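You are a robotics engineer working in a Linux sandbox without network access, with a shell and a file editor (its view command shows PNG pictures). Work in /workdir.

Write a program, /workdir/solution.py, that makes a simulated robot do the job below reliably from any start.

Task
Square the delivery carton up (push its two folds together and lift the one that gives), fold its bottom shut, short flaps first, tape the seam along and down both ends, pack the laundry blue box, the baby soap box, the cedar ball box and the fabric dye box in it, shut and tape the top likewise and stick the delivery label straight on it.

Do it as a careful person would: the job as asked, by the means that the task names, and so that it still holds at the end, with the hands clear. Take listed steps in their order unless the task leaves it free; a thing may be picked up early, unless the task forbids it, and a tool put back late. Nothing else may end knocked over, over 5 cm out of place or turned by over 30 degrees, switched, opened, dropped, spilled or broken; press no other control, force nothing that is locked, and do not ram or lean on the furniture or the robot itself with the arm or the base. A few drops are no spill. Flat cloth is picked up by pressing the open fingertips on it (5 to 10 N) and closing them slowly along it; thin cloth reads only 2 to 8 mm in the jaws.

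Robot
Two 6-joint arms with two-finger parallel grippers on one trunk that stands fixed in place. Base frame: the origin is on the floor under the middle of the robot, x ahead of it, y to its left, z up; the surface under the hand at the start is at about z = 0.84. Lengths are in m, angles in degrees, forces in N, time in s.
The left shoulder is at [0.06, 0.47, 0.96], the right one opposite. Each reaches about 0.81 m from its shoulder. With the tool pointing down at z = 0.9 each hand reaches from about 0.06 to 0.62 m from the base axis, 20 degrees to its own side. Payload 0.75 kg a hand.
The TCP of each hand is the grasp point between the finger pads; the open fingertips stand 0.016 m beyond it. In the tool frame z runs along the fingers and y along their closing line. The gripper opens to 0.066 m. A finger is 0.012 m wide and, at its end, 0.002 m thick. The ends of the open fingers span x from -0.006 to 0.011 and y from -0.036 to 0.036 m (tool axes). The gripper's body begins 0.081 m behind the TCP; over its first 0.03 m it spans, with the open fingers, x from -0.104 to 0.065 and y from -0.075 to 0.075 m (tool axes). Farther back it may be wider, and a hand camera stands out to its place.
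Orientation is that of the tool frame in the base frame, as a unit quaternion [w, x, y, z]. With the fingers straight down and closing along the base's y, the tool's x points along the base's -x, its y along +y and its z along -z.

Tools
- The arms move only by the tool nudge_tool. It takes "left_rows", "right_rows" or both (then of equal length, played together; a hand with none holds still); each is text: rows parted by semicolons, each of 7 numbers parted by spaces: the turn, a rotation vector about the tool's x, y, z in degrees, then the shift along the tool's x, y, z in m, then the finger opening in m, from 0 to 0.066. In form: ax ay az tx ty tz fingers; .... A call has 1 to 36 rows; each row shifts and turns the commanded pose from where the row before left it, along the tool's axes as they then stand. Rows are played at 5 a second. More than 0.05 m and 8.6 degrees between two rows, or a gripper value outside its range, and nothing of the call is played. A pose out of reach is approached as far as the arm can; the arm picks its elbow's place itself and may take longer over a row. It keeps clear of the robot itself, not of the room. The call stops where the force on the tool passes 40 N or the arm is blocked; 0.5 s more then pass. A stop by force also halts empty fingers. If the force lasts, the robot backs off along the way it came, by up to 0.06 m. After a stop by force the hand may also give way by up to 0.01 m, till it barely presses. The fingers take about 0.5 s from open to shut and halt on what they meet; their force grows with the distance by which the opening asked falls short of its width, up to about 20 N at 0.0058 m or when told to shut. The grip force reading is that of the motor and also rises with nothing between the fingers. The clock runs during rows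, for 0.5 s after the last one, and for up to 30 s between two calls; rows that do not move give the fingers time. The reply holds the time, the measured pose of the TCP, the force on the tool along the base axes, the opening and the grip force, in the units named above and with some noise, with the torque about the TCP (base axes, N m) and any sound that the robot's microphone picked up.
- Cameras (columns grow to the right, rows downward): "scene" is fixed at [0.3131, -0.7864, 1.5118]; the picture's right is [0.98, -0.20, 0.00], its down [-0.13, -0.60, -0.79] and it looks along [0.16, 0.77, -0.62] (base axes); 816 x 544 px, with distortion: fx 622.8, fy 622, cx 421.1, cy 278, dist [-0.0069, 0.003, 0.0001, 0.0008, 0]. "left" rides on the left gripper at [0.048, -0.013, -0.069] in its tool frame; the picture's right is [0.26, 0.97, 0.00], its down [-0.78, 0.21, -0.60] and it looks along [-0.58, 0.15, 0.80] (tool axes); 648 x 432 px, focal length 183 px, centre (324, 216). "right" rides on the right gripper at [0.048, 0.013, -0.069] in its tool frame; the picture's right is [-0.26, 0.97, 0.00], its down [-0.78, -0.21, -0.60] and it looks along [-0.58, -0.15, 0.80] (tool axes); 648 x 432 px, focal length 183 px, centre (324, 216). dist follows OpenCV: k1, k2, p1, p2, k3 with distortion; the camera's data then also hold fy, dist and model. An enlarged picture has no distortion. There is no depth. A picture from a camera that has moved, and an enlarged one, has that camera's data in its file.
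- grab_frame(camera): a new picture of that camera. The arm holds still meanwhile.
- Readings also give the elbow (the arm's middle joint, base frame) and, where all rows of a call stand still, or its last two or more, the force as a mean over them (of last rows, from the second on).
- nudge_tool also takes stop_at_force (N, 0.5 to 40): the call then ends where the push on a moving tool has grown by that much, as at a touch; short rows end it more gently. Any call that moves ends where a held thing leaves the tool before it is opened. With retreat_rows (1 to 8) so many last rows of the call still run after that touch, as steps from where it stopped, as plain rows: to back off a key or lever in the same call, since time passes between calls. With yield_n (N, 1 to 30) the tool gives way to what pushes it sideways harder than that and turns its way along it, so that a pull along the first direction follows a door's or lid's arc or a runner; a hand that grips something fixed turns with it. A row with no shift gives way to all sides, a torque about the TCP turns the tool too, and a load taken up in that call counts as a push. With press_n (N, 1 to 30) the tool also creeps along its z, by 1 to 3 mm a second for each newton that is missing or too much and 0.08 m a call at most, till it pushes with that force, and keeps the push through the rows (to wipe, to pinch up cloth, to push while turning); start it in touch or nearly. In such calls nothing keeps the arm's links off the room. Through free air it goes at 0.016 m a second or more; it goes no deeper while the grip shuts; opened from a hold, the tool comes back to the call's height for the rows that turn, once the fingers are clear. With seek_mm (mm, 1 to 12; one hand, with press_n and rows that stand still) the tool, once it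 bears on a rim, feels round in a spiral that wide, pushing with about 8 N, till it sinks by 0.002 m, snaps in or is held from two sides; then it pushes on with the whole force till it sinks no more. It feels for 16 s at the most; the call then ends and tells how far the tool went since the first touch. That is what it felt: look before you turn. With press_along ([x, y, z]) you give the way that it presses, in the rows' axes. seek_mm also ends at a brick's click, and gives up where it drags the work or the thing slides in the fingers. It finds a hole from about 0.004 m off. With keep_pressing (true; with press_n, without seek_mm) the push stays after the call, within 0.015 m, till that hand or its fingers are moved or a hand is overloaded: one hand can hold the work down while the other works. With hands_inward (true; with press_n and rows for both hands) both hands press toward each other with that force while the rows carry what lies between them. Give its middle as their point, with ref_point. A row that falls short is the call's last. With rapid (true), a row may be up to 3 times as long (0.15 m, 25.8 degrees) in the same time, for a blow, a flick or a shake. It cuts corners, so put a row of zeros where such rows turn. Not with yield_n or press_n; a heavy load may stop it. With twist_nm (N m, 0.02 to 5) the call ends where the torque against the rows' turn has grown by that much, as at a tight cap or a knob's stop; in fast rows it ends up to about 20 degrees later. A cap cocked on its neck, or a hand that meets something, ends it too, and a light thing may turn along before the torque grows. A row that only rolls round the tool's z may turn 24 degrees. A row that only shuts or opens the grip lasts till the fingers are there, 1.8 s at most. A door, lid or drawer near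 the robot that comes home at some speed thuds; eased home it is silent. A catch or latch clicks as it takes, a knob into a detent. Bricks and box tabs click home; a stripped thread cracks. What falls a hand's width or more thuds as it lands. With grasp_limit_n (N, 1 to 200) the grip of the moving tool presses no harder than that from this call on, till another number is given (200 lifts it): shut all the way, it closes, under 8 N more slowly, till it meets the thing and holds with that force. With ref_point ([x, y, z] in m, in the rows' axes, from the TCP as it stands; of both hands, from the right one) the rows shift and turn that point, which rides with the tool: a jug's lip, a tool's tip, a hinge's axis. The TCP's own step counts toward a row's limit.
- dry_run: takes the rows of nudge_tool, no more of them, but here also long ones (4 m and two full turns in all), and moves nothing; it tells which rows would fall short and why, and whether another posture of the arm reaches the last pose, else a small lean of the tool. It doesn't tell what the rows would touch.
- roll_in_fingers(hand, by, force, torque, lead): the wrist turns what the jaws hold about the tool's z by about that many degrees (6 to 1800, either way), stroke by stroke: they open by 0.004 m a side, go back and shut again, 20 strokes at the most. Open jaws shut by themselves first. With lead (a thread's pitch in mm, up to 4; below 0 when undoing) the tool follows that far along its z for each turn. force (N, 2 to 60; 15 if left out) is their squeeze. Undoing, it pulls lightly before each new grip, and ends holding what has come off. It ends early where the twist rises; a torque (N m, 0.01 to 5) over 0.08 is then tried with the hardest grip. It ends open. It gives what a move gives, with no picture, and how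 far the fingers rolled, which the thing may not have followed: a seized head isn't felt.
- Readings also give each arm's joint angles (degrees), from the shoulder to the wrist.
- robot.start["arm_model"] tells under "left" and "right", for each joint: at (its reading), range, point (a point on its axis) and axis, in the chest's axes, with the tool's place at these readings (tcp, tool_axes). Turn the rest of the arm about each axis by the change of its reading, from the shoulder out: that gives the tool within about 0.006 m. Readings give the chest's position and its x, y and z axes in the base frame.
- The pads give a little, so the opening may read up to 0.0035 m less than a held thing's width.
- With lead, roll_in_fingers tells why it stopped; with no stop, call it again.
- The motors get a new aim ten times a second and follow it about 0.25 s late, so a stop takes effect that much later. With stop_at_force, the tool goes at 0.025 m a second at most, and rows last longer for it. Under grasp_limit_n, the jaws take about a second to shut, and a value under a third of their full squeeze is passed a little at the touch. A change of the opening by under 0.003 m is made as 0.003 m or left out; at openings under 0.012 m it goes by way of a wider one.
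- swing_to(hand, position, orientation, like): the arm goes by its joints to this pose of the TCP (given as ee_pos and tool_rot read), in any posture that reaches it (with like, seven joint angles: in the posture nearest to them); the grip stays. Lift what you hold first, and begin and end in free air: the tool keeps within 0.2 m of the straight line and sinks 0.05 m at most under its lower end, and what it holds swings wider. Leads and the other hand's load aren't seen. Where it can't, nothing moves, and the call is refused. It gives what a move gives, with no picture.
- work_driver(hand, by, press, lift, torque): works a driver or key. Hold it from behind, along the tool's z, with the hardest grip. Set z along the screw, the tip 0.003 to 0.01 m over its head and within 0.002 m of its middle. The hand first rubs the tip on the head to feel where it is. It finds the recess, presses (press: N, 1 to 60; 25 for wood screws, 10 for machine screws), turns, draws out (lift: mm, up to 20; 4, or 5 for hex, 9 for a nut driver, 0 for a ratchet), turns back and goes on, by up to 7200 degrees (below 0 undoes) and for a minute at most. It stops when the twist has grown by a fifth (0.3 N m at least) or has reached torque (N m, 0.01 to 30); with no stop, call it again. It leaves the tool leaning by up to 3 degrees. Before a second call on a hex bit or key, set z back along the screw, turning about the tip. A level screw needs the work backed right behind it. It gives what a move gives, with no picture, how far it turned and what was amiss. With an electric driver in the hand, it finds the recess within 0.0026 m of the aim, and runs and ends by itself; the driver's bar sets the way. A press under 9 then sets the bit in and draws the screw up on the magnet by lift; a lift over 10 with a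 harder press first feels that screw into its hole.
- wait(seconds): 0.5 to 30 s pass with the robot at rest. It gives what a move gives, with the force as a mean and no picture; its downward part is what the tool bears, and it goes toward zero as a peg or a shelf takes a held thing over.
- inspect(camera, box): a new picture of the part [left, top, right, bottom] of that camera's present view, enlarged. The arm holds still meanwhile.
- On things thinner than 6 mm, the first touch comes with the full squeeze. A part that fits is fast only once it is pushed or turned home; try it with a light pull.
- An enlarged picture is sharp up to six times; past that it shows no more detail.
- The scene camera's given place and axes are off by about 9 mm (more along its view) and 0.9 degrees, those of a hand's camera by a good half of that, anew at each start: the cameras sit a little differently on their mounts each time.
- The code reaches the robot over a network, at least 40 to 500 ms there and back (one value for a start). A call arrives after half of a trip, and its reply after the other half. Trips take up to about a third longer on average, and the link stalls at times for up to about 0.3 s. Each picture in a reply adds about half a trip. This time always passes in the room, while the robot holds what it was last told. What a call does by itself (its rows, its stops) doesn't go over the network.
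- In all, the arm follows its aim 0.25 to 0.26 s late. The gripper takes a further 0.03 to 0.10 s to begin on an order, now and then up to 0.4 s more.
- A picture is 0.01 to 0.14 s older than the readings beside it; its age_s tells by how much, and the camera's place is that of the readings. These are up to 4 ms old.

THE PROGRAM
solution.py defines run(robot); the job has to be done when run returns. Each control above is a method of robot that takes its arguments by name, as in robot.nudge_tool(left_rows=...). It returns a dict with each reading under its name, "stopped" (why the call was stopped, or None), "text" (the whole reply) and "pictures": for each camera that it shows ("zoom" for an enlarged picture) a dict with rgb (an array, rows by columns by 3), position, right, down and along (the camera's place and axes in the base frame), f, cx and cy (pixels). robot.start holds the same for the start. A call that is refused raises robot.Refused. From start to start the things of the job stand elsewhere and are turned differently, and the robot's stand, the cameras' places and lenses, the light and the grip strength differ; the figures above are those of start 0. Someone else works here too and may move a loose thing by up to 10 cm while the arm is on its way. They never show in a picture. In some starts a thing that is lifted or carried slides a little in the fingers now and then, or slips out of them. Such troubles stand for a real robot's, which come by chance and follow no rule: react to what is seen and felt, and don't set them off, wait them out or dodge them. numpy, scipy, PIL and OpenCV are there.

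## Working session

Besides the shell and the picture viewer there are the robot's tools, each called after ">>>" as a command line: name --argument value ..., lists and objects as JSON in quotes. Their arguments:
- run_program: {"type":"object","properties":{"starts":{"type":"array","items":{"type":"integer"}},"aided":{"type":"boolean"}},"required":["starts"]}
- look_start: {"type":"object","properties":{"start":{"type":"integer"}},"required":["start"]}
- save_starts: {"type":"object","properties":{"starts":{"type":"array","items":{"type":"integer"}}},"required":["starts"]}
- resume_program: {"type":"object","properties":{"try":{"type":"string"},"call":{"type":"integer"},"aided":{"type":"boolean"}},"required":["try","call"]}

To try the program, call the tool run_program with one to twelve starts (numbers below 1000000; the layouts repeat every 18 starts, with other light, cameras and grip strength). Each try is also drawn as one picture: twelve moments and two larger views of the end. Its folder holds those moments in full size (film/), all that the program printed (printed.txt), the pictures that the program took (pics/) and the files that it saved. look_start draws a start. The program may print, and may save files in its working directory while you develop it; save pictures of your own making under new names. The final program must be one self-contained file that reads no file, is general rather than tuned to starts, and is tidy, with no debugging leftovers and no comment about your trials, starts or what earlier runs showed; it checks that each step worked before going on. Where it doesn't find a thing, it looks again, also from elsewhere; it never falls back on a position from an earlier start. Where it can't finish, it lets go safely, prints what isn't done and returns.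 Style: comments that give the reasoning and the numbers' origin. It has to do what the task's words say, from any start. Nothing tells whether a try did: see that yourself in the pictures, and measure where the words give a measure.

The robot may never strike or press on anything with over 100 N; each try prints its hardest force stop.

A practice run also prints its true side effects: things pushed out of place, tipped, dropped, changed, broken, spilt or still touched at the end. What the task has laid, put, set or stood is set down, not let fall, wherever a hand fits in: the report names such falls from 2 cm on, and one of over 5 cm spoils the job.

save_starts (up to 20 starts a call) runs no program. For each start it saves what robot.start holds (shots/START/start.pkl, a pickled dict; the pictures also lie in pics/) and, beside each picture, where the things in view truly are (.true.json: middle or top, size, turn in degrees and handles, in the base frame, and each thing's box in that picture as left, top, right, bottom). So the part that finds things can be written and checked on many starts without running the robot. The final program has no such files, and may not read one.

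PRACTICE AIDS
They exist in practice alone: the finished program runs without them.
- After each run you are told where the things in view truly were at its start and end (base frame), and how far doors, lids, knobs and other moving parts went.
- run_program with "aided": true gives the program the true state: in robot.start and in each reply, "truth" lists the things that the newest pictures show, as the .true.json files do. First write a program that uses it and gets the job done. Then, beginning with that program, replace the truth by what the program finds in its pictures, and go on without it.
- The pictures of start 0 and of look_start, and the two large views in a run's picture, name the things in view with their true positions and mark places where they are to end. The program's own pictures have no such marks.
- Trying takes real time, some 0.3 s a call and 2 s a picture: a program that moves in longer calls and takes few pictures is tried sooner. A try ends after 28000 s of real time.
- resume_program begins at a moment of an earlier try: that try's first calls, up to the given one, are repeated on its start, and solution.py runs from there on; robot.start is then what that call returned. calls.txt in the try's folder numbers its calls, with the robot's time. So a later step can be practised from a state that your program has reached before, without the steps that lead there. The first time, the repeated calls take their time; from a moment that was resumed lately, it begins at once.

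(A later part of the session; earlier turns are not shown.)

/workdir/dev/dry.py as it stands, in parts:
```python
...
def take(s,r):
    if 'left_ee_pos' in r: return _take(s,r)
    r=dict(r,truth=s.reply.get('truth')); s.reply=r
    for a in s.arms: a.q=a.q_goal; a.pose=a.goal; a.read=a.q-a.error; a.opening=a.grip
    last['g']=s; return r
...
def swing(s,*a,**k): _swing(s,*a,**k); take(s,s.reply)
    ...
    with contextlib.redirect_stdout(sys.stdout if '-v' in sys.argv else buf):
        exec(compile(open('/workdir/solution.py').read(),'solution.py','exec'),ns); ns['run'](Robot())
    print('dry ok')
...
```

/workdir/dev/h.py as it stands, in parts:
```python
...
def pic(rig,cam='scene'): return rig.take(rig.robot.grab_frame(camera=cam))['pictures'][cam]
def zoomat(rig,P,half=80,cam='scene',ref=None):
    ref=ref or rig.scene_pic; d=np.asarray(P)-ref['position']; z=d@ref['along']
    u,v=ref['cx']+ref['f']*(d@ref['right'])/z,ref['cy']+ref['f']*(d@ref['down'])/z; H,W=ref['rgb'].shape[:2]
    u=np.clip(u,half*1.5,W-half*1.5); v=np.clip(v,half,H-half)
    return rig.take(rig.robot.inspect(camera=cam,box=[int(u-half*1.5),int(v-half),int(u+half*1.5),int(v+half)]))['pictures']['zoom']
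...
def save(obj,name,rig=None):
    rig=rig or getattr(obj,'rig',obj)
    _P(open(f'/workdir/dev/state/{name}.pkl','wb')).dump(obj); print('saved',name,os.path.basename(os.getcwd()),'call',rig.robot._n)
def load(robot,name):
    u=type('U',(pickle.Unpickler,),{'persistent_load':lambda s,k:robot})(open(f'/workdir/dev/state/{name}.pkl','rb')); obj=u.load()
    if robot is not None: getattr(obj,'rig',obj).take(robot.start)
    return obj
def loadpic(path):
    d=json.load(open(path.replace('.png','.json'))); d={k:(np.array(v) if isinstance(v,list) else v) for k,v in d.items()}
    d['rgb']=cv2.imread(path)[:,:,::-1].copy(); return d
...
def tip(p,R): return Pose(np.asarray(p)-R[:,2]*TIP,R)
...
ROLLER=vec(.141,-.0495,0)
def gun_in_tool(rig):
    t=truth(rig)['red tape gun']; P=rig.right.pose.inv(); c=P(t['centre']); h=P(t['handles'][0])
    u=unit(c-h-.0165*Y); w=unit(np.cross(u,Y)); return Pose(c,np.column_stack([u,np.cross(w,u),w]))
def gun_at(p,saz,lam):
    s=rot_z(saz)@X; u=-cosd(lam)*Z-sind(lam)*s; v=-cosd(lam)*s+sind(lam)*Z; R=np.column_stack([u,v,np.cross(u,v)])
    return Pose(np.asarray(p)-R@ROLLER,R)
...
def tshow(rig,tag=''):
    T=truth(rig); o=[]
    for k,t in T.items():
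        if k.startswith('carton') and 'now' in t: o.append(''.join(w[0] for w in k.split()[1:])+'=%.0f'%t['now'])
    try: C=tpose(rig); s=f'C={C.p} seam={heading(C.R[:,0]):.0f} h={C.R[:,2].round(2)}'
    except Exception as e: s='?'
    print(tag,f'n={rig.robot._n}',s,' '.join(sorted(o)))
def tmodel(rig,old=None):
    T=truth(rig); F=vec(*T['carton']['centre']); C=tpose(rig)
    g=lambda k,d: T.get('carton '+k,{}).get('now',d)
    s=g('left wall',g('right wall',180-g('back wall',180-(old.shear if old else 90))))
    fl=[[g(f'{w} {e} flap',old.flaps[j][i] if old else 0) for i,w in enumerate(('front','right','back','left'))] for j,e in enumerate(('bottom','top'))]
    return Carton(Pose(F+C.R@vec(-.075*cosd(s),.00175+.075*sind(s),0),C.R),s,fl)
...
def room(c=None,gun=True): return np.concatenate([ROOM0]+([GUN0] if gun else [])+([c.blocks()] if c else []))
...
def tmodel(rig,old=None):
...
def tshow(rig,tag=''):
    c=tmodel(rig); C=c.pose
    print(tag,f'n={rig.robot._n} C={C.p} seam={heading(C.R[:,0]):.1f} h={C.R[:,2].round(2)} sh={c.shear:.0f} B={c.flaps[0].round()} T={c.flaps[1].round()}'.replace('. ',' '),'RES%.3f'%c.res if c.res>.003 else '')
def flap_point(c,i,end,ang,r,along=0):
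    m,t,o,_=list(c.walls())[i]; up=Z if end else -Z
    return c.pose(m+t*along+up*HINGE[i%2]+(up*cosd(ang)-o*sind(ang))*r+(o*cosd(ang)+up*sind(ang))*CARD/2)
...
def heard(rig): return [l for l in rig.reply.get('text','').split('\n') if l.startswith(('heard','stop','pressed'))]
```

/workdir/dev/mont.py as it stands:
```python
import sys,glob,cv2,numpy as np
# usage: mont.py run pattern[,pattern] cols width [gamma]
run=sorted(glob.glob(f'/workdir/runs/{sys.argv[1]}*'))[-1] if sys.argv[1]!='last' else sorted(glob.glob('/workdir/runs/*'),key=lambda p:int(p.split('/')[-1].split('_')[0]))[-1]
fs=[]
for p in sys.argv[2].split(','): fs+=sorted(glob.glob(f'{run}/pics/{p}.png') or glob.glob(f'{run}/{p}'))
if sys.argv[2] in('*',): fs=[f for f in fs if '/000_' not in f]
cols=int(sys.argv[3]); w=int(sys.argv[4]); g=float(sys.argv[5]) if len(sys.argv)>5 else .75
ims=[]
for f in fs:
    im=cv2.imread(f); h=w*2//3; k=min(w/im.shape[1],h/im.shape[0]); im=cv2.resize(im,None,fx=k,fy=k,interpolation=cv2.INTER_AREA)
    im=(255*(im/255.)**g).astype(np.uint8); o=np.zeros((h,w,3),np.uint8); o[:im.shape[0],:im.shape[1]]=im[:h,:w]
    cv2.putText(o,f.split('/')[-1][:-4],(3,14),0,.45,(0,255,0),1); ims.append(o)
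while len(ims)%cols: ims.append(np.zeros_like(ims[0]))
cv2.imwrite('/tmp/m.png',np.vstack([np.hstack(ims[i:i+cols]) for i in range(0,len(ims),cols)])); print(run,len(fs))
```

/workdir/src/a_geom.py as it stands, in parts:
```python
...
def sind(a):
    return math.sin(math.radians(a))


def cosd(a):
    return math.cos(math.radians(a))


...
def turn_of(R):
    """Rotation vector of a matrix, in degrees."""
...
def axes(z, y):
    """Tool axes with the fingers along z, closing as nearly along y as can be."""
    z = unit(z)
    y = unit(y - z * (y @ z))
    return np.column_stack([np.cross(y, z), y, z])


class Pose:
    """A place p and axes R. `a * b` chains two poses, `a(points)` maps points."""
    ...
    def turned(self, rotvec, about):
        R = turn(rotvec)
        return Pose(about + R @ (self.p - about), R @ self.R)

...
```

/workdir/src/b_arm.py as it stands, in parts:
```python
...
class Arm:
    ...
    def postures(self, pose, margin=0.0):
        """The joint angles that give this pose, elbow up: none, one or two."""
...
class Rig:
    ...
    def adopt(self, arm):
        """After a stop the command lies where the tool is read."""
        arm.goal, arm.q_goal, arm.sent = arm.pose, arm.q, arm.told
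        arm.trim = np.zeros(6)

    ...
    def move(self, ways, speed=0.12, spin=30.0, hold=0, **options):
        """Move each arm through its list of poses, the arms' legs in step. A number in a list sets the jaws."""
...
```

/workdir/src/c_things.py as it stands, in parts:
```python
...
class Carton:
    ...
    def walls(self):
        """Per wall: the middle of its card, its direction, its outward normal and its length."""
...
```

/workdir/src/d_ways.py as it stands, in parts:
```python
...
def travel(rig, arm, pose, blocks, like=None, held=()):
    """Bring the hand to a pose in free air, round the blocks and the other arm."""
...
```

View /tmp/m.png

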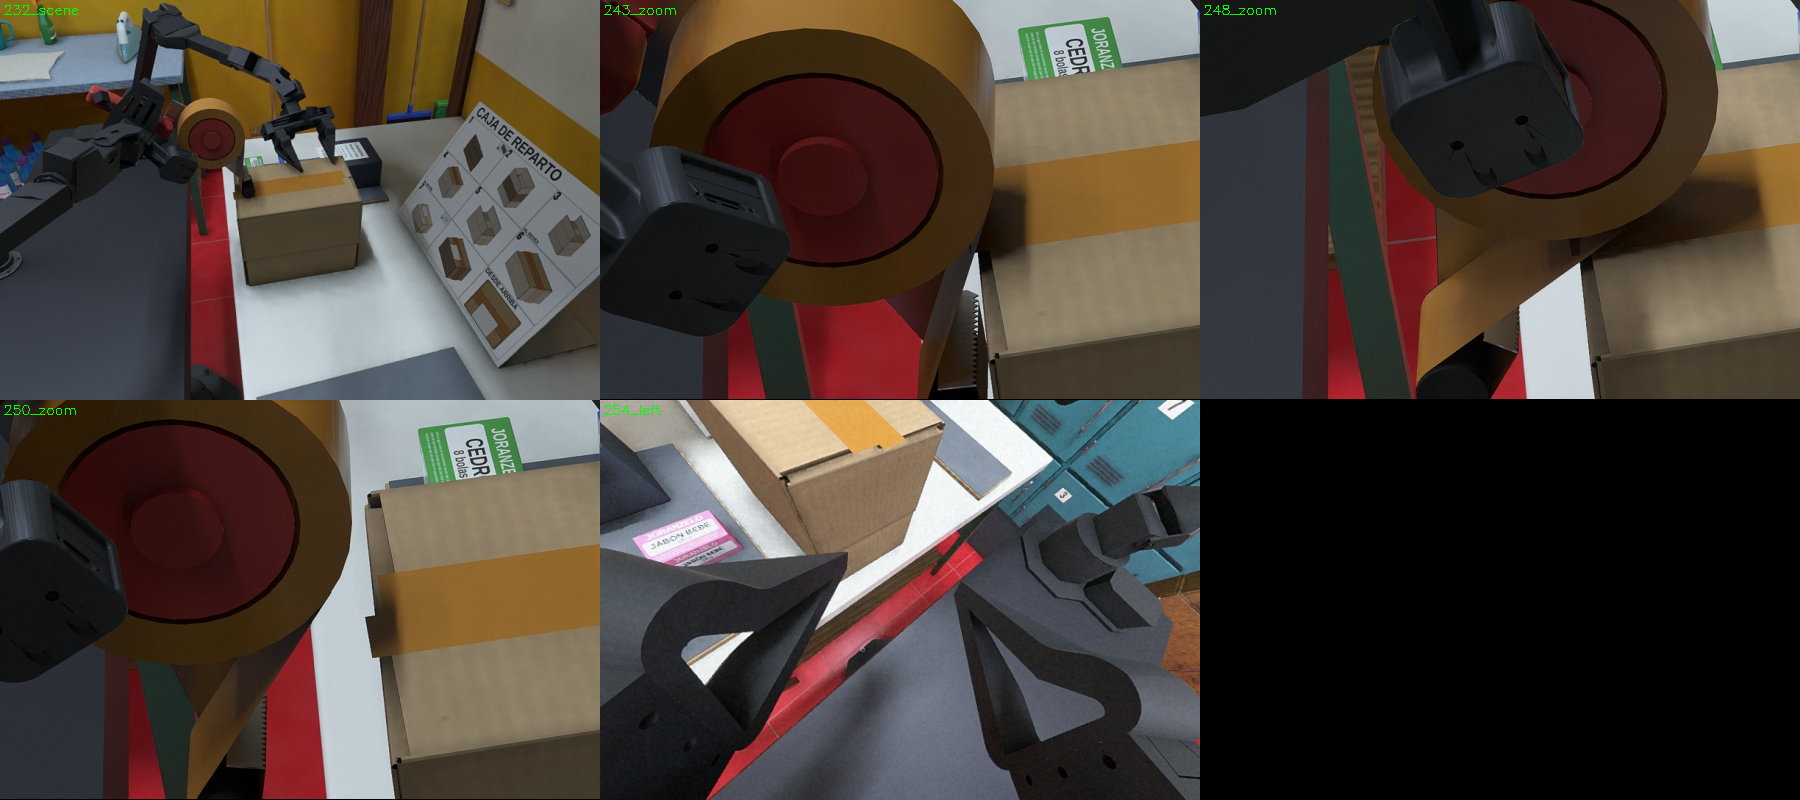

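```bash
cd /workdir; cat > solution.py <<'E'
import sys; sys.path.insert(0,'/workdir/dev')
from h import *
def run(robot):
    g=load(robot,'tape2'); L,R=g.arms
    c=tmodel(g); C=c.pose.p; lid=C[2]+LID; r=.0125; s=-X
    G=gun_in_tool(load(None,'gun1'))
    def T(x,z,nang,lam,F):
        n=cosd(nang)*Z+sind(nang)*s
        P=gun_at(vec(C[0]+x,C[1]-.001,lid+z)+n*r,180,lam); grip=P((-.072,-.0165,0))
        tau=np.cross(P(ROLLER)-grip,n*F)+np.cross(P((.02,0,0))-grip,-3.4*Z)*.5
        w=P.R[:,2]; return (P*G.inv()).turned(-w*(w@tau)*8,grip)-n*F/800
    def look(tag):
        c=tmodel(g); Gn=gun_in_tool(g); gp=R.pose*Gn; ro=gp(ROLLER)-vec(*c.pose.p[:2],lid)
        print(tag,'C',(c.pose.p-C)*1000//1,'roller',(ro*1000).round(),'gun',turn_of(Gn.R@G.R.T).round(1),'tool',turn_of(R.goal.R.T@R.pose.R).round(1),'err',((R.pose.p-R.goal.p)*1000).round(),R.opening,heard(g))
    look('')
    g.move({R:T(-END+.008,0,0,45,4)},speed=.03); look('edge')
    for n,lam in ((0,50),(30,62),(60,75),(90,85)):
        g.move({R:T(-END,0,n,lam,4)},speed=.05); look(f'corner {n}')
    for F,z in ((4,-.008),(6,-.008),(6,-.02),(6,-.035),(6,-.05),(6,-.065)):
        g.move({R:T(-END,z,90,85,F)},speed=.03); look(f'wall {F} {z}')
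    zoomat(g,vec(C[0]-END,C[1],lid),50); save(g,'tape3')
    for d in (.02,.04,.06,.08):
        g.move({R:T(-END-d,-.065,90,85,0)},speed=.03); look(f'off {d}')
    g.move({R:T(-END-.05,.05,90,30,0)},speed=.1); look('up')
    g.move({R:R.goal-.15*Y,L:L.goal+.08*Z})
    travel(g,L,Pose((.2,-.03,1.03),aim(-50,35,180)),room(tmodel(g),0)); pic(g,'left')
E
python3 dev/dry.py
```

```text
DRY FAIL Trouble('the right hand cannot reach [ 0.134 -0.053  1.165]') [('solution.py', 18), ('b_arm.py', 226), ('b_arm.py', 191)]
[array([ -45.,   33.,   67.,  -36.,   40., -131.]), array([ 74., -24., 122.,  91.,   7.,  42.])]
```

```bash
cd /workdir; cat > /tmp/t.py <<'E'
import sys; sys.path.insert(0,'/workdir/dev')
from h import *
g=load(None,'tape2'); L,R=g.arms
c=tmodel(g); C=c.pose.p; lid=C[2]+LID; r=.0125; s=-X
G=gun_in_tool(load(None,'gun1'))
def T(x,z,nang,lam,F):
        n=cosd(nang)*Z+sind(nang)*s
        P=gun_at(vec(C[0]+x,C[1]-.001,lid+z)+n*r,180,lam); grip=P((-.072,-.0165,0))
        tau=np.cross(P(ROLLER)-grip,n*F)+np.cross(P((.02,0,0))-grip,-3.4*Z)*.5
        w=P.R[:,2]; return (P*G.inv()).turned(-w*(w@tau)*8,grip)-n*F/800
print(R.q)
for a in [(-END+.008,0,0,45,4)]+[(-END,0,n,lam,4) for n,lam in ((0,50),(30,56),(30,62),(60,68),(60,75),(90,80),(90,85))]+[(-END,-.03,90,85,6),(-END,-.065,90,85,6),(-END-.08,-.065,90,85,0)]:
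    print(a[2:],[q.round() for q in R.postures(T(*a))])
E
python3 /tmp/t.py
```

```text
[ 70.27 -22.53 123.17 106.41  11.09  20.55]
(0, 45, 4) [array([ 68., -22., 119.,  77.,  14.,  59.]), array([  68.,  -22.,  119., -103.,  -14., -121.])]
(0, 50, 4) [array([ 74., -24., 122.,  91.,   7.,  42.]), array([  74.,  -24.,  122.,  -89.,   -7., -138.])]
(30, 56, 4) [array([ 80., -24., 127.,  -4.,  -6., 129.])]
(30, 62, 4) [array([  84.,  -23.,  130., -158.,   12.,  -81.]), array([ 84., -23., 130.,  22., -12.,  99.])]
(60, 68, 4) [array([  88.,  -22.,  134., -152.,   21.,  -95.]), array([ 88., -22., 134.,  28., -21.,  85.])]
(60, 75, 4) [array([  92.,  -19.,  138., -152.,   29., -100.]), array([ 92., -19., 138.,  28., -29.,  80.])]
(90, 80, 4) [array([  94.,  -15.,  141., -153.,   37., -105.]), array([ 94., -15., 141.,  27., -37.,  75.])]
(90, 85, 4) [array([  95.,  -12.,  143., -154.,   43., -106.]), array([ 95., -12., 143.,  26., -43.,  74.])]
(90, 85, 6) [array([  95.,   -6.,  145., -158.,   51., -102.]), array([ 95.,  -6., 145.,  22., -51.,  78.])]
(90, 85, 6) [array([  95.,    1.,  147., -161.,   60.,  -98.]), array([ 95.,   1., 147.,  19., -60.,  82.])]
(90, 85, 0) [array([ 115.,    4.,  143., -137.,   63., -108.]), array([115.,   4., 143.,  43., -63.,  72.])]
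```

```bash
cd /workdir; cat > /tmp/t.py <<'E'
import sys; sys.path.insert(0,'/workdir/dev')
from h import *
ims=[]
for s in (0,4,3,2,14,17):
    pic=loadpic(f'/workdir/shots/{s}/pics/000_scene.png')
    res=.002; xs=np.arange(.15,.95,res); ys=np.arange(.45,-.7,-res)
    U,V=np.meshgrid(xs,ys); P=np.stack([U,V,0*U+.84],-1)-pic['position']
    z=P@pic['along']; u=pic['cx']+pic['f']*(P@pic['right'])/z; v=pic['cy']+pic['f']*(P@pic['down'])/z
    im=cv2.remap(pic['rgb'][:,:,::-1].copy(),u.astype(np.float32),v.astype(np.float32),cv2.INTER_LINEAR)
    for k in np.arange(.2,.95,.1): x=int((k-.15)/res); cv2.line(im,(x,0),(x,1000),(0,255,0),1); cv2.putText(im,'%.1f'%k,(x-10,12),0,.4,(0,0,255))
    for k in np.arange(-.6,.45,.1): y=int((.45-k)/res); cv2.line(im,(0,y),(1000,y),(0,255,0),1); cv2.putText(im,'%.1f'%k,(0,y),0,.4,(0,0,255))
    cv2.putText(im,str(s),(200,40),0,1,(0,255,255),2); ims.append(im)
cv2.imwrite('/tmp/m.png',np.vstack([np.hstack(ims[:3]),np.hstack(ims[3:])]))
E
python3 /tmp/t.py
```

```text
(no output)
```

View /tmp/m.png

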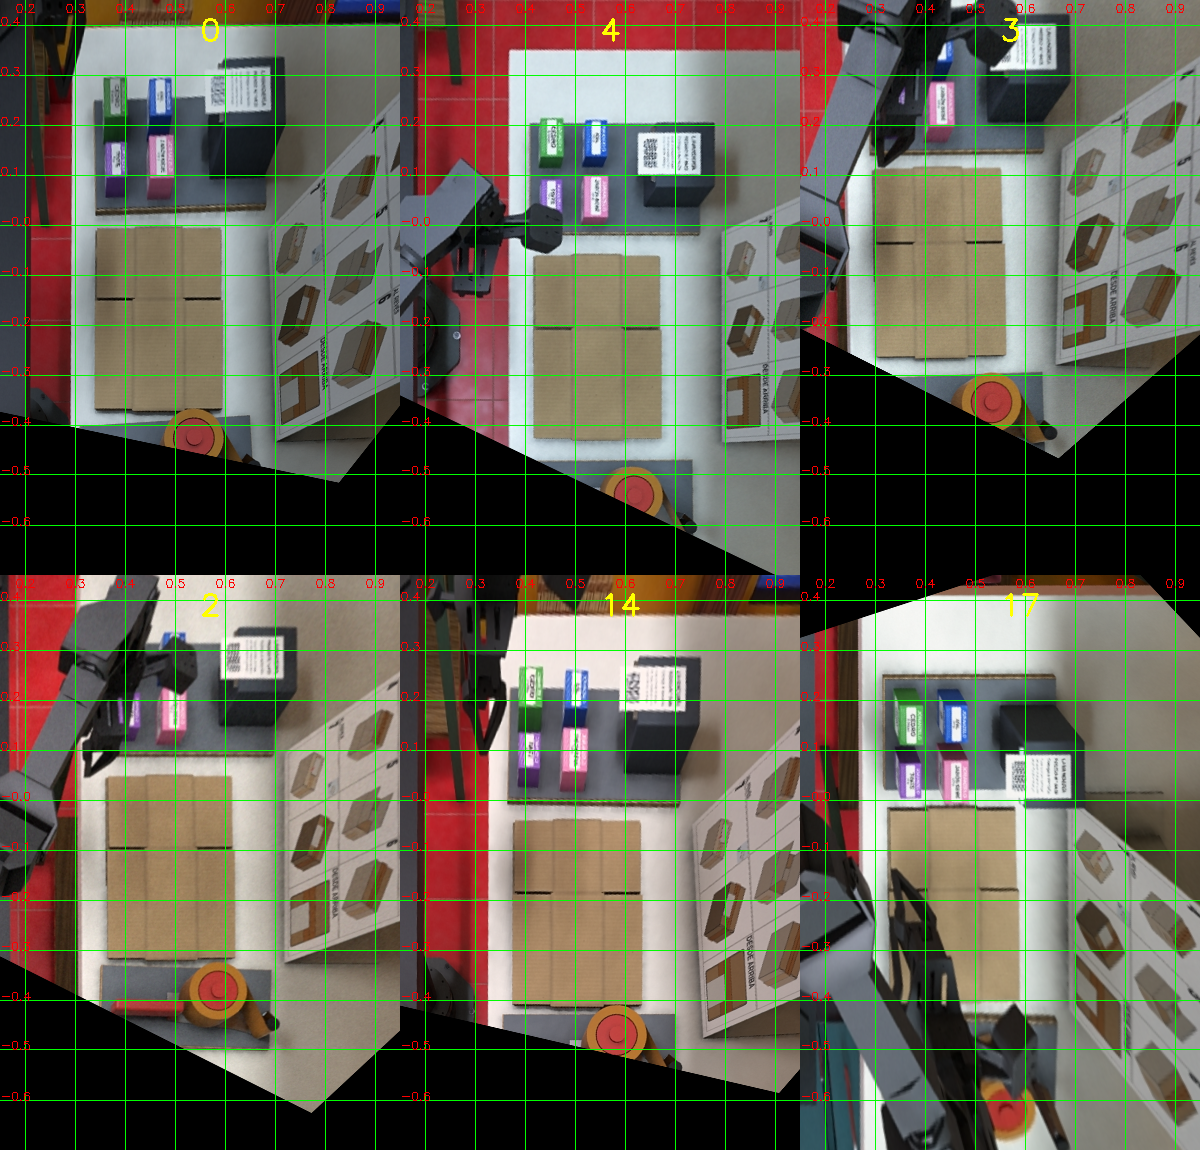

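```bash
cd /workdir
python3 - <<'E'
s=open('/workdir/solution.py').read()
s=s.replace("""    for n,lam in ((0,50),(30,62),(60,75),(90,85)):
""","""    g.move({R:T(-END,.025,0,42,0)},speed=.05)
    g.swing(R,T(-END,.025,0,66,0),vec(88,-22,134,28,-21,85)); look('swung')
    for n,lam in ((0,66),(30,70),(60,78),(90,85)):
""")
open('/workdir/solution.py','w').write(s.replace("g.move({R:T(-END-.05,.05,90,30,0)},speed=.1); look('up')","").replace("g.move({R:R.goal-.15*Y,L:L.goal+.08*Z})","g.move({L:L.goal+.08*Z}); g.swing(R,Pose((.3,-.35,1.2),aim(60,0,110)))"))
E
python3 dev/dry.py
```

```text
dry ok
```

>>> resume_program --try "048_start0" --call 179 --aided true

```text
start 0: the program crashed; ended at 334 s after 20 calls; force stops 0; side effects: pc gun is still touched; picture: runs/050_start0/film.png
truly, at the start (base frame, m): laundry blue box middle [0.439, 0.193, 0.869], turned -89.0 degrees; delivery carton inside top [0.4, -0.115, 0.918], turned -90.0 degrees; baby soap box middle [0.442, 0.083, 0.868], turned -89.0 degrees; cedar ball box middle [0.354, 0.191, 0.87], turned -89.0 degrees; fabric dye box middle [0.357, 0.081, 0.867], turned -89.0 degrees; delivery label middle [0.566, 0.141, 0.926], turned -89.0 degrees; delivery carton left bottom flap middle [0.36, -0.08, 0.848], turned to 0.0 degrees (shut 90.0, open 0.0); goods board middle [0.486, 0.139, 0.845], turned -89.0 degrees; delivery carton front bottom flap middle [0.356, -0.115, 0.842], turned to 0.0 degrees (shut 90.0, open 0.0); delivery carton left wall middle [0.445, -0.08, 0.848], turned to 2.0 degrees (shut 90.0, open 0.0); delivery carton back bottom flap middle [0.356, -0.265, 0.851], turned to 0.0 degrees (shut 90.0, open 0.0); label feeder middle [0.592, 0.142, 0.888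], turned -89.0 degrees; delivery carton right bottom flap middle [0.36, -0.3, 0.844], turned to -0.0 degrees (shut 90.0, open 0.0); delivery carton back wall middle [0.445, -0.265, 0.851], turned to 178.0 degrees (shut 90.0, open 0.0); delivery carton left top flap middle [0.53, -0.08, 0.848], turned to 0.0 degrees (shut 90.0, open 0.0); delivery carton front top flap middle [0.534, -0.115, 0.842], turned to 0.0 degrees (shut 90.0, open 0.0)
truly, at the end (base frame, m): delivery carton middle [0.413, -0.018, 0.966], turned -179.0 degrees; laundry blue box middle [0.439, 0.193, 0.869], turned -89.0 degrees; delivery carton inside top [0.414, -0.094, 1.011], turned -179.0 degrees; baby soap box middle [0.442, 0.084, 0.868], turned -88.0 degrees; cedar ball box middle [0.354, 0.191, 0.87], turned -89.0 degrees; fabric dye box middle [0.357, 0.081, 0.867], turned -89.0 degrees; delivery label middle [0.566, 0.141, 0.926], turned -89.0 degrees; delivery carton front bottom flap middle [0.413, -0.056, 1.017], turned to 90.6 degrees (shut 90.0, open 0.0); delivery carton left bottom flap middle [0.485, -0.092, 1.005], turned to 102.1 degrees (shut 90.0, open 0.0); red tape gun middle [0.064, -0.094, 1.011], turned -3.0 degrees; delivery carton back bottom flap middle [0.408, -0.133, 1.017], turned to 90.1 degrees (shut 90.0, open 0.0); delivery carton left wall middle [0.523, -0.093, 0.966], turned to 87.5 degrees (shut 90.0, open 0.0); delivery carton right bottom flap middle [0.337, -0.097, 1.011], turned to 93.9 degrees (shut 90.0, open 0.0); delivery carton back wall middle [0.409, -0.171, 0.966], turned to 92.5 degrees (shut 90.0, open 0.0); delivery carton right wall middle [0.299, -0.096, 0.966], turned to 87.5 degrees (shut 90.0, open 0.0); delivery carton left top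 flap middle [0.522, -0.093, 0.882], turned to 1.0 degrees (shut 90.0, open 0.0)
truly, parts that move: delivery carton left bottom flap turns from 90 (shut) to 0 (open) degrees: 0 at the start, 0 to 102.1 on the way, 102.1 at the end; delivery carton front bottom flap turns from 90 (shut) to 0 (open) degrees: 0 at the start, 0 to 90.6 on the way, 90.6 at the end; delivery carton left wall turns from 90 (shut) to 0 (open) degrees: 2 at the start, 2 to 87.5 on the way, 87.5 at the end; delivery carton back bottom flap turns from 90 (shut) to 0 (open) degrees: 0 at the start, 0 to 90.3 on the way, 90.1 at the end; delivery carton right bottom flap turns from 90 (shut) to 0 (open) degrees: -0 at the start, -0 to 93.9 on the way, 93.9 at the end; delivery carton back wall turns from 90 (shut) to 0 (open) degrees: 178 at the start, 92.5 to 178 on the way, 92.5 at the end; delivery carton left top flap turns from 90 (shut) to 0 (open) degrees: 0 at the start, 0 to 1 on the way, 1 at the end; delivery carton front top flap turns from 90 (shut) to 0 (open) degrees: 0 at the start, 0 to 0 on the way, 0 at the end
-126.    1.   -1.] gun [ 0.2 -0.7  0.9] tool [0.4 0.1 1.5] err [-2. -0. -2.] 0.014 []
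wall 4 -0.008 C [-1.  0.  0.] roller [-126.    1.   -6.] gun [ 0.1 -0.9  0.7] tool [0.3 0.3 1.1] err [-2.  0. -1.] 0.014 []
wall 6 -0.008 C [-1.  0.  0.] roller [-126.    1.   -8.] gun [ 0.2 -1.4  1.2] tool [0.4 0.8 1.4] err [-5. -0. -3.] 0.014 []
wall 6 -0.02 C [-1.  0.  0.] roller [-126.   -2.  -17.] gun [ 0.2 -2.8  0.9] tool [0.5 0.9 1.2] err [-5.  1. -2.] 0.014 []
wall 6 -0.035 C [0. 0. 0.] roller [-126.   -2.  -31.] gun [ 0.1 -2.6  0.7] tool [0.4 0.8 1.3] err [-4.  1. -1.] 0.014 ['heard: rip']
wall 6 -0.05 C [0. 0. 0.] roller [-126.   -3.  -47.] gun [ 0.1 -2.6  0.6] tool [0.4 0.7 1.4] err [-4.  1. -2.] 0.014 ['heard: rip']
wall 6 -0.065 C [0. 0. 0.] roller [-126.   -4.  -63.] gun [ 0.1 -2.6  0.6] tool [0.5 0.7 1.4] err [-4. -1. -2.] 0.014 []
saved tape3 050_start0 call 15
off 0.02 C [0. 0. 0.] roller [-151.   -7.  -73.] gun [ 0.1 -2.2  0.4] tool [ 0.4 -0.3  1.5] err [ 1. -1. -4.] 0.014 []
off 0.04 C [0. 0. 0.] roller [-172.   -6.  -74.] gun [ 0.2 -2.3  0.9] tool [ 0.6 -0.2  1.6] err [ 0. -0. -3.] 0.014 []
off 0.06 C [0. 0. 0.] roller [-192.   -9.  -73.] gun [ 0.1 -2.9  0.6] tool [ 0.4 -0.2  1.4] err [ 1. -1. -4.] 0.014 []
off 0.08 C [0. 0. 0.] roller [-212.   -7.  -71.] gun [ 0.1 -2.2  0.6] tool [ 0.3 -0.3  1.3] err [ 1. -1. -2.] 0.014 ['heard: snap']
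Traceback (most recent call last):
  File "solution.py", line 27, in run
    g.move({L:L.goal+.08*Z}); g.swing(R,Pose((.3,-.35,1.2),aim(60,0,110)))
                              ~~~~~~~^^^^^^^^^^^^^^^^^^^^^^^^^^^^^^^^^^^^^
  File "/workdir/src/b_arm.py", line 178, in swing
    reply = self.take(self.robot.swing_to(hand=arm.name, position=[float(c) for c in sent.p],
                      ~~~~~~~~~~~~~~~~~~~^^^^^^^^^^^^^^^^^^^^^^^^^^^^^^^^^^^^^^^^^^^^^^^^^^^^
Refused: it found no way there; nothing moved
```

```bash
cd /workdir; python3 dev/mont.py last '*' 3 600 1; tail -1 runs/050_start0/calls.txt
```

```text
/workdir/runs/050_start0 2
198 334.3 s nudge_tool
```

View /tmp/m.png

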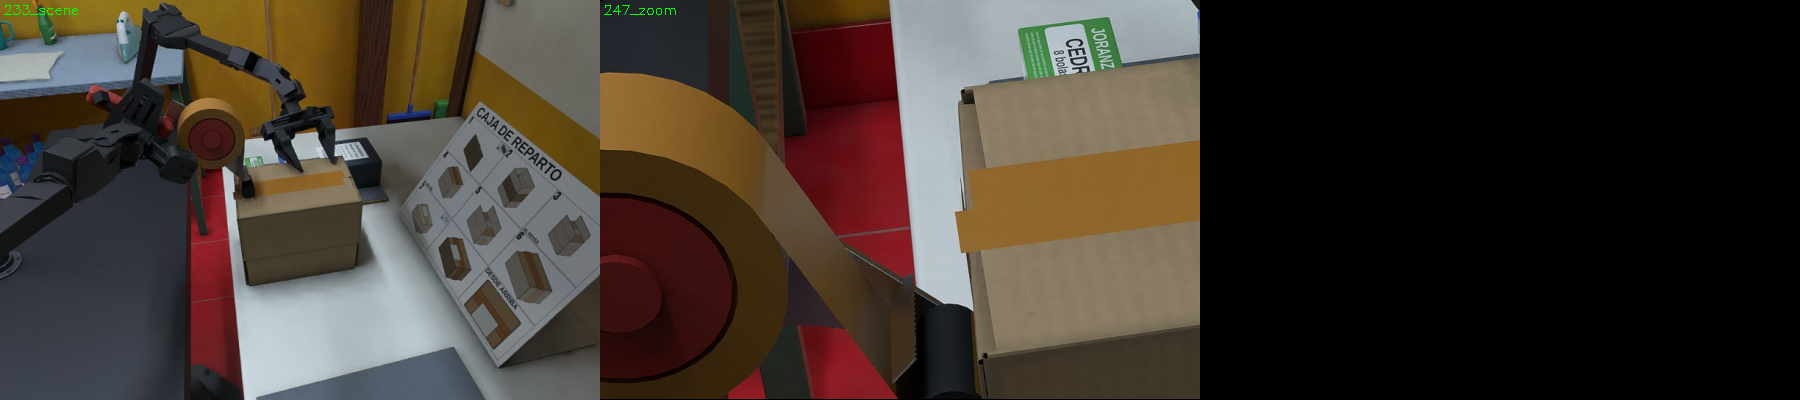

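```bash
cd /workdir; head -8 runs/050_start0/printed.txt; cat > solution.py <<'E'
import sys; sys.path.insert(0,'/workdir/dev')
from h import *
def run(robot):
    g=load(robot,'tape3'); L,R=g.arms
    for a in g.arms: g.adopt(a)
    L.sent=L.told; 
    g.move({R:R.goal+vec(.05,-.16,.1)}) if robot.start else 0
    travel(g,L,Pose((.2,-.03,1.0),aim(-50,30,180)),room(tmodel(g),0)); p=pic(g,'left'); zoomat(g,vec(.3,-.095,.99),50,'left',p)
E
python3 dev/dry.py
```

```text
 C [0. 0. 0.] roller [-89.   4.  14.] gun [-0.6  0.1 -2.7] tool [-0.6  0.5 -3.3] err [-3. -3.  5.] 0.0143 []
edge C [-1. -1.  0.] roller [-109.    2.   13.] gun [-0.4 -0.1 -1.9] tool [-0.5  0.2 -1.3] err [-2. -1.  3.] 0.014 []
swung C [-1.  0.  0.] roller [-119.    3.   30.] gun [ 0.1 -0.7  0.6] tool [0.9 0.  1.6] err [ 0.  3. -6.] 0.0139 []
corner 0 C [-1.  0.  0.] roller [-130.   -1.  -13.] gun [ 0.1 -0.6  0.4] tool [ 0.3 -0.6  1.4] err [ 1.  0. -3.] 0.014 []
corner 30 C [-1.  0.  0.] roller [-131.    2.  -12.] gun [ 0.2 -0.5  0.9] tool [ 0.7 -0.2  1.9] err [-1.  1. -3.] 0.014 []
corner 60 C [-1.  0.  0.] roller [-128.   -3.   -6.] gun [ 0.1 -1.2  0.6] tool [0.4 0.  1.7] err [-1. -1. -3.] 0.014 []
corner 90 C [-1.  0.  0.] roller [-126.    1.   -1.] gun [ 0.2 -0.7  0.9] tool [0.4 0.1 1.5] err [-2. -0. -2.] 0.014 []
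wall 4 -0.008 C [-1.  0.  0.] roller [-126.    1.   -6.] gun [ 0.1 -0.9  0.7] tool [0.3 0.3 1.1] err [-2.  0. -1.] 0.014 []
dry ok
```

>>> resume_program --try "050_start0" --call 198 --aided true

```text
start 0: the program ran to its end; ended at 341 s after 5 calls; force stops 0; side effects: pc gun is still touched; picture: runs/051_start0/film.png
truly, at the start (base frame, m): laundry blue box middle [0.439, 0.193, 0.869], turned -89.0 degrees; delivery carton inside top [0.4, -0.115, 0.918], turned -90.0 degrees; baby soap box middle [0.442, 0.083, 0.868], turned -89.0 degrees; cedar ball box middle [0.354, 0.191, 0.87], turned -89.0 degrees; fabric dye box middle [0.357, 0.081, 0.867], turned -89.0 degrees; delivery label middle [0.566, 0.141, 0.926], turned -89.0 degrees; delivery carton left bottom flap middle [0.36, -0.08, 0.848], turned to 0.0 degrees (shut 90.0, open 0.0); goods board middle [0.486, 0.139, 0.845], turned -89.0 degrees; delivery carton front bottom flap middle [0.356, -0.115, 0.842], turned to 0.0 degrees (shut 90.0, open 0.0); delivery carton left wall middle [0.445, -0.08, 0.848], turned to 2.0 degrees (shut 90.0, open 0.0); delivery carton back bottom flap middle [0.356, -0.265, 0.851], turned to 0.0 degrees (shut 90.0, open 0.0); label feeder middle [0.592, 0.142, 0.888], turned -89.0 degrees; delivery carton right bottom flap middle [0.36, -0.3, 0.844], turned to -0.0 degrees (shut 90.0, open 0.0); delivery carton back wall middle [0.445, -0.265, 0.851], turned to 178.0 degrees (shut 90.0, open 0.0); delivery carton left top flap middle [0.53, -0.08, 0.848], turned to 0.0 degrees (shut 90.0, open 0.0); delivery carton front top flap middle [0.534, -0.115, 0.842], turned to 0.0 degrees (shut 90.0, open 0.0)
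truly, at the end (base frame, m): delivery carton middle [0.413, -0.018, 0.966], turned -179.0 degrees; laundry blue box middle [0.439, 0.193, 0.869], turned -89.0 degrees; delivery carton inside top [0.414, -0.094, 1.011], turned -179.0 degrees; baby soap box middle [0.442, 0.084, 0.868], turned -88.0 degrees; cedar ball box middle [0.354, 0.191, 0.87], turned -89.0 degrees; fabric dye box middle [0.357, 0.081, 0.867], turned -89.0 degrees; delivery label middle [0.566, 0.141, 0.926], turned -89.0 degrees; red tape gun middle [0.109, -0.254, 1.115], turned -3.0 degrees; delivery carton right wall middle [0.299, -0.096, 0.966], turned to 87.5 degrees (shut 90.0, open 0.0); delivery carton right bottom flap middle [0.337, -0.097, 1.011], turned to 93.9 degrees (shut 90.0, open 0.0); delivery carton right top flap middle [0.299, -0.096, 0.882], turned to -0.0 degrees (shut 90.0, open 0.0); delivery carton front bottom flap middle [0.413, -0.056, 1.017], turned to 90.6 degrees (shut 90.0, open 0.0); delivery carton back bottom flap middle [0.408, -0.133, 1.017], turned to 90.1 degrees (shut 90.0, open 0.0); delivery carton front top flap middle [0.413, -0.019, 0.878], turned to 1.8 degrees (shut 90.0, open 0.0); delivery carton back wall middle [0.409, -0.171, 0.966], turned to 92.5 degrees (shut 90.0, open 0.0); delivery carton back top flap middle [0.409, -0.17, 0.878], turned to 1.7 degrees (shut 90.0, open 0.0)
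truly, parts that move: delivery carton left bottom flap turns from 90 (shut) to 0 (open) degrees: 0 at the start, 0 to 102.1 on the way, 102.1 at the end; delivery carton front bottom flap turns from 90 (shut) to 0 (open) degrees: 0 at the start, 0 to 90.6 on the way, 90.6 at the end; delivery carton left wall turns from 90 (shut) to 0 (open) degrees: 2 at the start, 2 to 87.5 on the way, 87.5 at the end; delivery carton back bottom flap turns from 90 (shut) to 0 (open) degrees: 0 at the start, 0 to 90.3 on the way, 90.1 at the end; delivery carton right bottom flap turns from 90 (shut) to 0 (open) degrees: -0 at the start, -0 to 93.9 on the way, 93.9 at the end; delivery carton back wall turns from 90 (shut) to 0 (open) degrees: 178 at the start, 92.5 to 178 on the way, 92.5 at the end; delivery carton left top flap turns from 90 (shut) to 0 (open) degrees: 0 at the start, 0 to 1 on the way, 1 at the end; delivery carton front top flap turns from 90 (shut) to 0 (open) degrees: 0 at the start, 0 to 1.8 on the way, 1.8 at the end
```

```bash
cd /workdir; python3 dev/mont.py last '*' 3 600 1
```

```text
/workdir/runs/051_start0 2
```

View /tmp/m.png

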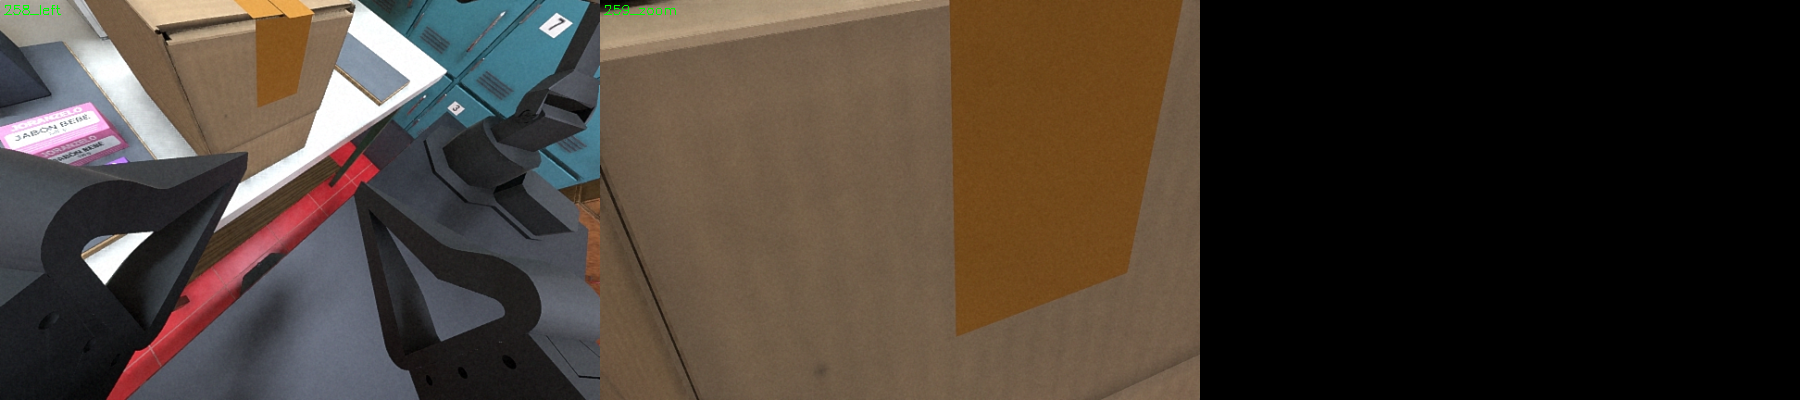

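```bash
cd /workdir
cat > solution.py <<'E'
import sys; sys.path.insert(0,'/workdir/dev')
from h import *
def run(robot):
    g=load(robot,'shorts2'); L,R=g.arms
    for a in g.arms: g.adopt(a)
    c=tmodel(g); tshow(g,'start')
    H=flap_point(c,1,0,0,0); out=c.pose.R@list(c.walls())[1][2]
    P=tip(H-out*.004-.022*Z,axes(-Z,out))
    g.move({R:[(P+.09*Z,.066)]})
    def cyc(op,wait,tag):
        g.move({R:[(P,.066),op]},speed=.08,hold=1); a=tmodel(g).flaps[0,1]
        for w in wait: g.take(robot.wait(seconds=w))
        pic(g); b=tmodel(g).flaps[0,1]
        g.move({R:[.066,P+.06*Z]},speed=.08); pic(g); print(tag,'bent',a,b,'rest',tmodel(g).flaps[0,1])
    cyc(.036,[],'once'); cyc(.036,[],'twice'); cyc(.036,[],'3'); cyc(.036,[5],'5s'); cyc(.036,[30],'30s'); cyc(.036,[30,30],'60s')
    g.take(robot.wait(seconds=30)); tshow(g,'later')
E
python3 dev/dry.py
```

```text
dry ok
```

>>> resume_program --try "041_start0" --call 112 --aided true

```text
start 0: the program ran to its end; ended at 363 s after 30 calls; force stops 0; side effects: none; picture: runs/052_start0/film.png
truly, at the start (base frame, m): laundry blue box middle [0.439, 0.193, 0.869], turned -89.0 degrees; delivery carton inside top [0.4, -0.115, 0.918], turned -90.0 degrees; baby soap box middle [0.442, 0.083, 0.868], turned -89.0 degrees; cedar ball box middle [0.354, 0.191, 0.87], turned -89.0 degrees; fabric dye box middle [0.357, 0.081, 0.867], turned -89.0 degrees; delivery label middle [0.566, 0.141, 0.926], turned -89.0 degrees; delivery carton left bottom flap middle [0.36, -0.08, 0.848], turned to 0.0 degrees (shut 90.0, open 0.0); goods board middle [0.486, 0.139, 0.845], turned -89.0 degrees; delivery carton front bottom flap middle [0.356, -0.115, 0.842], turned to 0.0 degrees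 (shut 90.0, open 0.0); delivery carton left wall middle [0.445, -0.08, 0.848], turned to 2.0 degrees (shut 90.0, open 0.0); delivery carton back bottom flap middle [0.356, -0.265, 0.851], turned to 0.0 degrees (shut 90.0, open 0.0); label feeder middle [0.592, 0.142, 0.888], turned -89.0 degrees; delivery carton right bottom flap middle [0.36, -0.3, 0.844], turned to -0.0 degrees (shut 90.0, open 0.0); delivery carton back wall middle [0.445, -0.265, 0.851], turned to 178.0 degrees (shut 90.0, open 0.0); delivery carton left top flap middle [0.53, -0.08, 0.848], turned to 0.0 degrees (shut 90.0, open 0.0); delivery carton front top flap middle [0.534, -0.115, 0.842], turned to 0.0 degrees (shut 90.0, open 0.0)
truly, at the end (base frame, m): delivery carton middle [0.414, -0.012, 0.966], turned -174.0 degrees; laundry blue box middle [0.439, 0.193, 0.869], turned -89.0 degrees; delivery carton inside top [0.422, -0.089, 1.011], turned -174.0 degrees; baby soap box middle [0.442, 0.084, 0.868], turned -88.0 degrees; cedar ball box middle [0.354, 0.191, 0.87], turned -89.0 degrees; fabric dye box middle [0.357, 0.081, 0.867], turned -89.0 degrees; delivery label middle [0.566, 0.141, 0.926], turned -89.0 degrees; delivery carton right bottom flap middle [0.343, -0.098, 1.028], turned to 67.9 degrees (shut 90.0, open 0.0); delivery carton right wall middle [0.307, -0.1, 0.966], turned to 87.4 degrees (shut 90.0, open 0.0); delivery carton front bottom flap middle [0.415, -0.013, 1.055], turned to 0.3 degrees (shut 90.0, open 0.0); delivery carton back bottom flap middle [0.423, -0.166, 1.055], turned to -0.8 degrees (shut 90.0, open 0.0); delivery carton back wall middle [0.423, -0.166, 0.966], turned to 92.6 degrees (shut 90.0, open 0.0); delivery carton left bottom flap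 middle [0.493, -0.081, 1.006], turned to 101.4 degrees (shut 90.0, open 0.0); delivery carton right top flap middle [0.307, -0.1, 0.882], turned to -0.0 degrees (shut 90.0, open 0.0); delivery carton front top flap middle [0.415, -0.013, 0.878], turned to 0.9 degrees (shut 90.0, open 0.0); delivery carton back top flap middle [0.423, -0.165, 0.878], turned to 1.1 degrees (shut 90.0, open 0.0)
truly, parts that move: delivery carton left bottom flap turns from 90 (shut) to 0 (open) degrees: 0 at the start, 0 to 172 on the way, 101.4 at the end; delivery carton front bottom flap turns from 90 (shut) to 0 (open) degrees: 0 at the start, -0.1 to 0.4 on the way, 0.3 at the end; delivery carton left wall turns from 90 (shut) to 0 (open) degrees: 2 at the start, 2 to 135 on the way, 87.6 at the end; delivery carton back bottom flap turns from 90 (shut) to 0 (open) degrees: 0 at the start, -2.5 to 1.1 on the way, -0.8 at the end; delivery carton right bottom flap turns from 90 (shut) to 0 (open) degrees: -0 at the start, -0 to 115.5 on the way, 67.9 at the end; delivery carton back wall turns from 90 (shut) to 0 (open) degrees: 178 at the start, 45 to 178 on the way, 92.6 at the end; delivery carton left top flap turns from 90 (shut) to 0 (open) degrees: 0 at the start, 0 to 1.3 on the way, 1.1 at the end; delivery carton front top flap turns from 90 (shut) to 0 (open) degrees: 0 at the start, -0.6 to 2.8 on the way, 0.9 at the end
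start n=1 C=[ 0.424 -0.092  0.966] seam=-0.0 h=[-0 -0 -1.] sh=87 B=[  0  68  -1 102.] T=[ 1 -0  0  1.] 
once bent 98.7 98.7 rest 67.9
twice bent 100.2 100.2 rest 67.9
3 bent 100.7 100.7 rest 67.9
5s bent 98.8 99.3 rest 67.9
30s bent 99.5 97.9 rest 67.9
60s bent 95.4 94.7 rest 67.9
later n=31 C=[ 0.419 -0.089  0.966] seam=5.6 h=[-0  0 -1.] sh=87 B=[  0  68  -1 101.] T=[ 1 -0  1  1.]
```

```bash
cd /workdir; cat > solution.py <<'E'
import sys; sys.path.insert(0,'/workdir/dev')
from h import *
def run(robot):
    g=load(robot,'shorts2'); L,R=g.arms
    for a in g.arms: g.adopt(a)
    def cyc(op,wait,tag):
        c=tmodel(g); H=flap_point(c,1,0,0,0); out=c.pose.R@list(c.walls())[1][2]
        P=tip(H-out*.012-.024*Z,axes(-Z,out))
        g.move({R:[(P+.08*Z,.066),P,op]},speed=.08,hold=1); a=tmodel(g).flaps[0,1]
        for w in wait: g.take(robot.wait(seconds=w))
        pic(g); b=tmodel(g).flaps[0,1]
        g.move({R:[.066,P+.08*Z]},speed=.08); pic(g); print(tag,'bent',a,b,'rest',tmodel(g).flaps[0,1],'shear',tmodel(g).shear)
    cyc(.021,[],'once'); cyc(.021,[],'twice'); cyc(.021,[5],'5s'); cyc(.021,[30,30],'60s')
    g.take(robot.wait(seconds=30)); tshow(g,'later')
E
python3 dev/dry.py; grep -n "at \|back" runs/039_start0/printed.txt | tail -12
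```

```text
dry ok
8:at 20 n=18 C=[ 0.414 -0.131  0.966] seam=-88.9 h=[ 0  0 -1.] sh=89 B=[ 0 16  1 16.] T=[ 0 -0 -1  1.] 
10:at 30 n=19 C=[ 0.414 -0.131  0.966] seam=-88.9 h=[ 0  0 -1.] sh=89 B=[ 0 26  1 27.] T=[ 0 -0 -1  1.] 
12:at 45 n=20 C=[ 0.413 -0.131  0.966] seam=-88.7 h=[ 0  0 -1.] sh=89 B=[ 0 38  1 44.] T=[ 0 -0 -1  1.] 
14:  back n=22 C=[ 0.413 -0.132  0.966] seam=-88.2 h=[-0 -0 -1.] sh=88 B=[ 0 16  1 20.] T=[ 0 -0 -1  1.] 
15:at 70 n=23 C=[ 0.412 -0.132  0.966] seam=-88.2 h=[ 0 -0 -1.] sh=88 B=[ 0 62  1 70.] T=[-1 -0 -1  1.] 
17:  back n=24 C=[ 0.413 -0.133  0.966] seam=-87.9 h=[-0 -0 -1.] sh=88 B=[ 0 30  1 34.] T=[-1 -0 -0  1.] 
18:at 90 n=25 C=[ 0.412 -0.133  0.966] seam=-87.7 h=[ 0 -0 -1.] sh=88 B=[ 0 84  1 92.] T=[-0 -0 -0  1.] 
20:  back n=27 C=[ 0.413 -0.133  0.966] seam=-87.7 h=[-0 -0 -1.] sh=88 B=[ 0 42  1 46.] T=[-0 -0 -0  1.] 
21:at 115 n=28 C=[ 0.412 -0.133  0.966] seam=-87.8 h=[-0  0 -1.] sh=88 B=[  0 114   1 106.] T=[-0 -0  0  1.] 
23:  back n=29 C=[ 0.413 -0.133  0.966] seam=-87.6 h=[ 0 -0 -1.] sh=88 B=[ 0 58  1 55.] T=[ 0 -0  0  1.] 
24:Traceback (most recent call last):
30:    go(a0,a1); tshow(g,f'at {a1}'); print('    ',L.force,R.force,[((a.pose.p-a.goal.p)*1000).round() for a in g.arms]); a0=a1
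```

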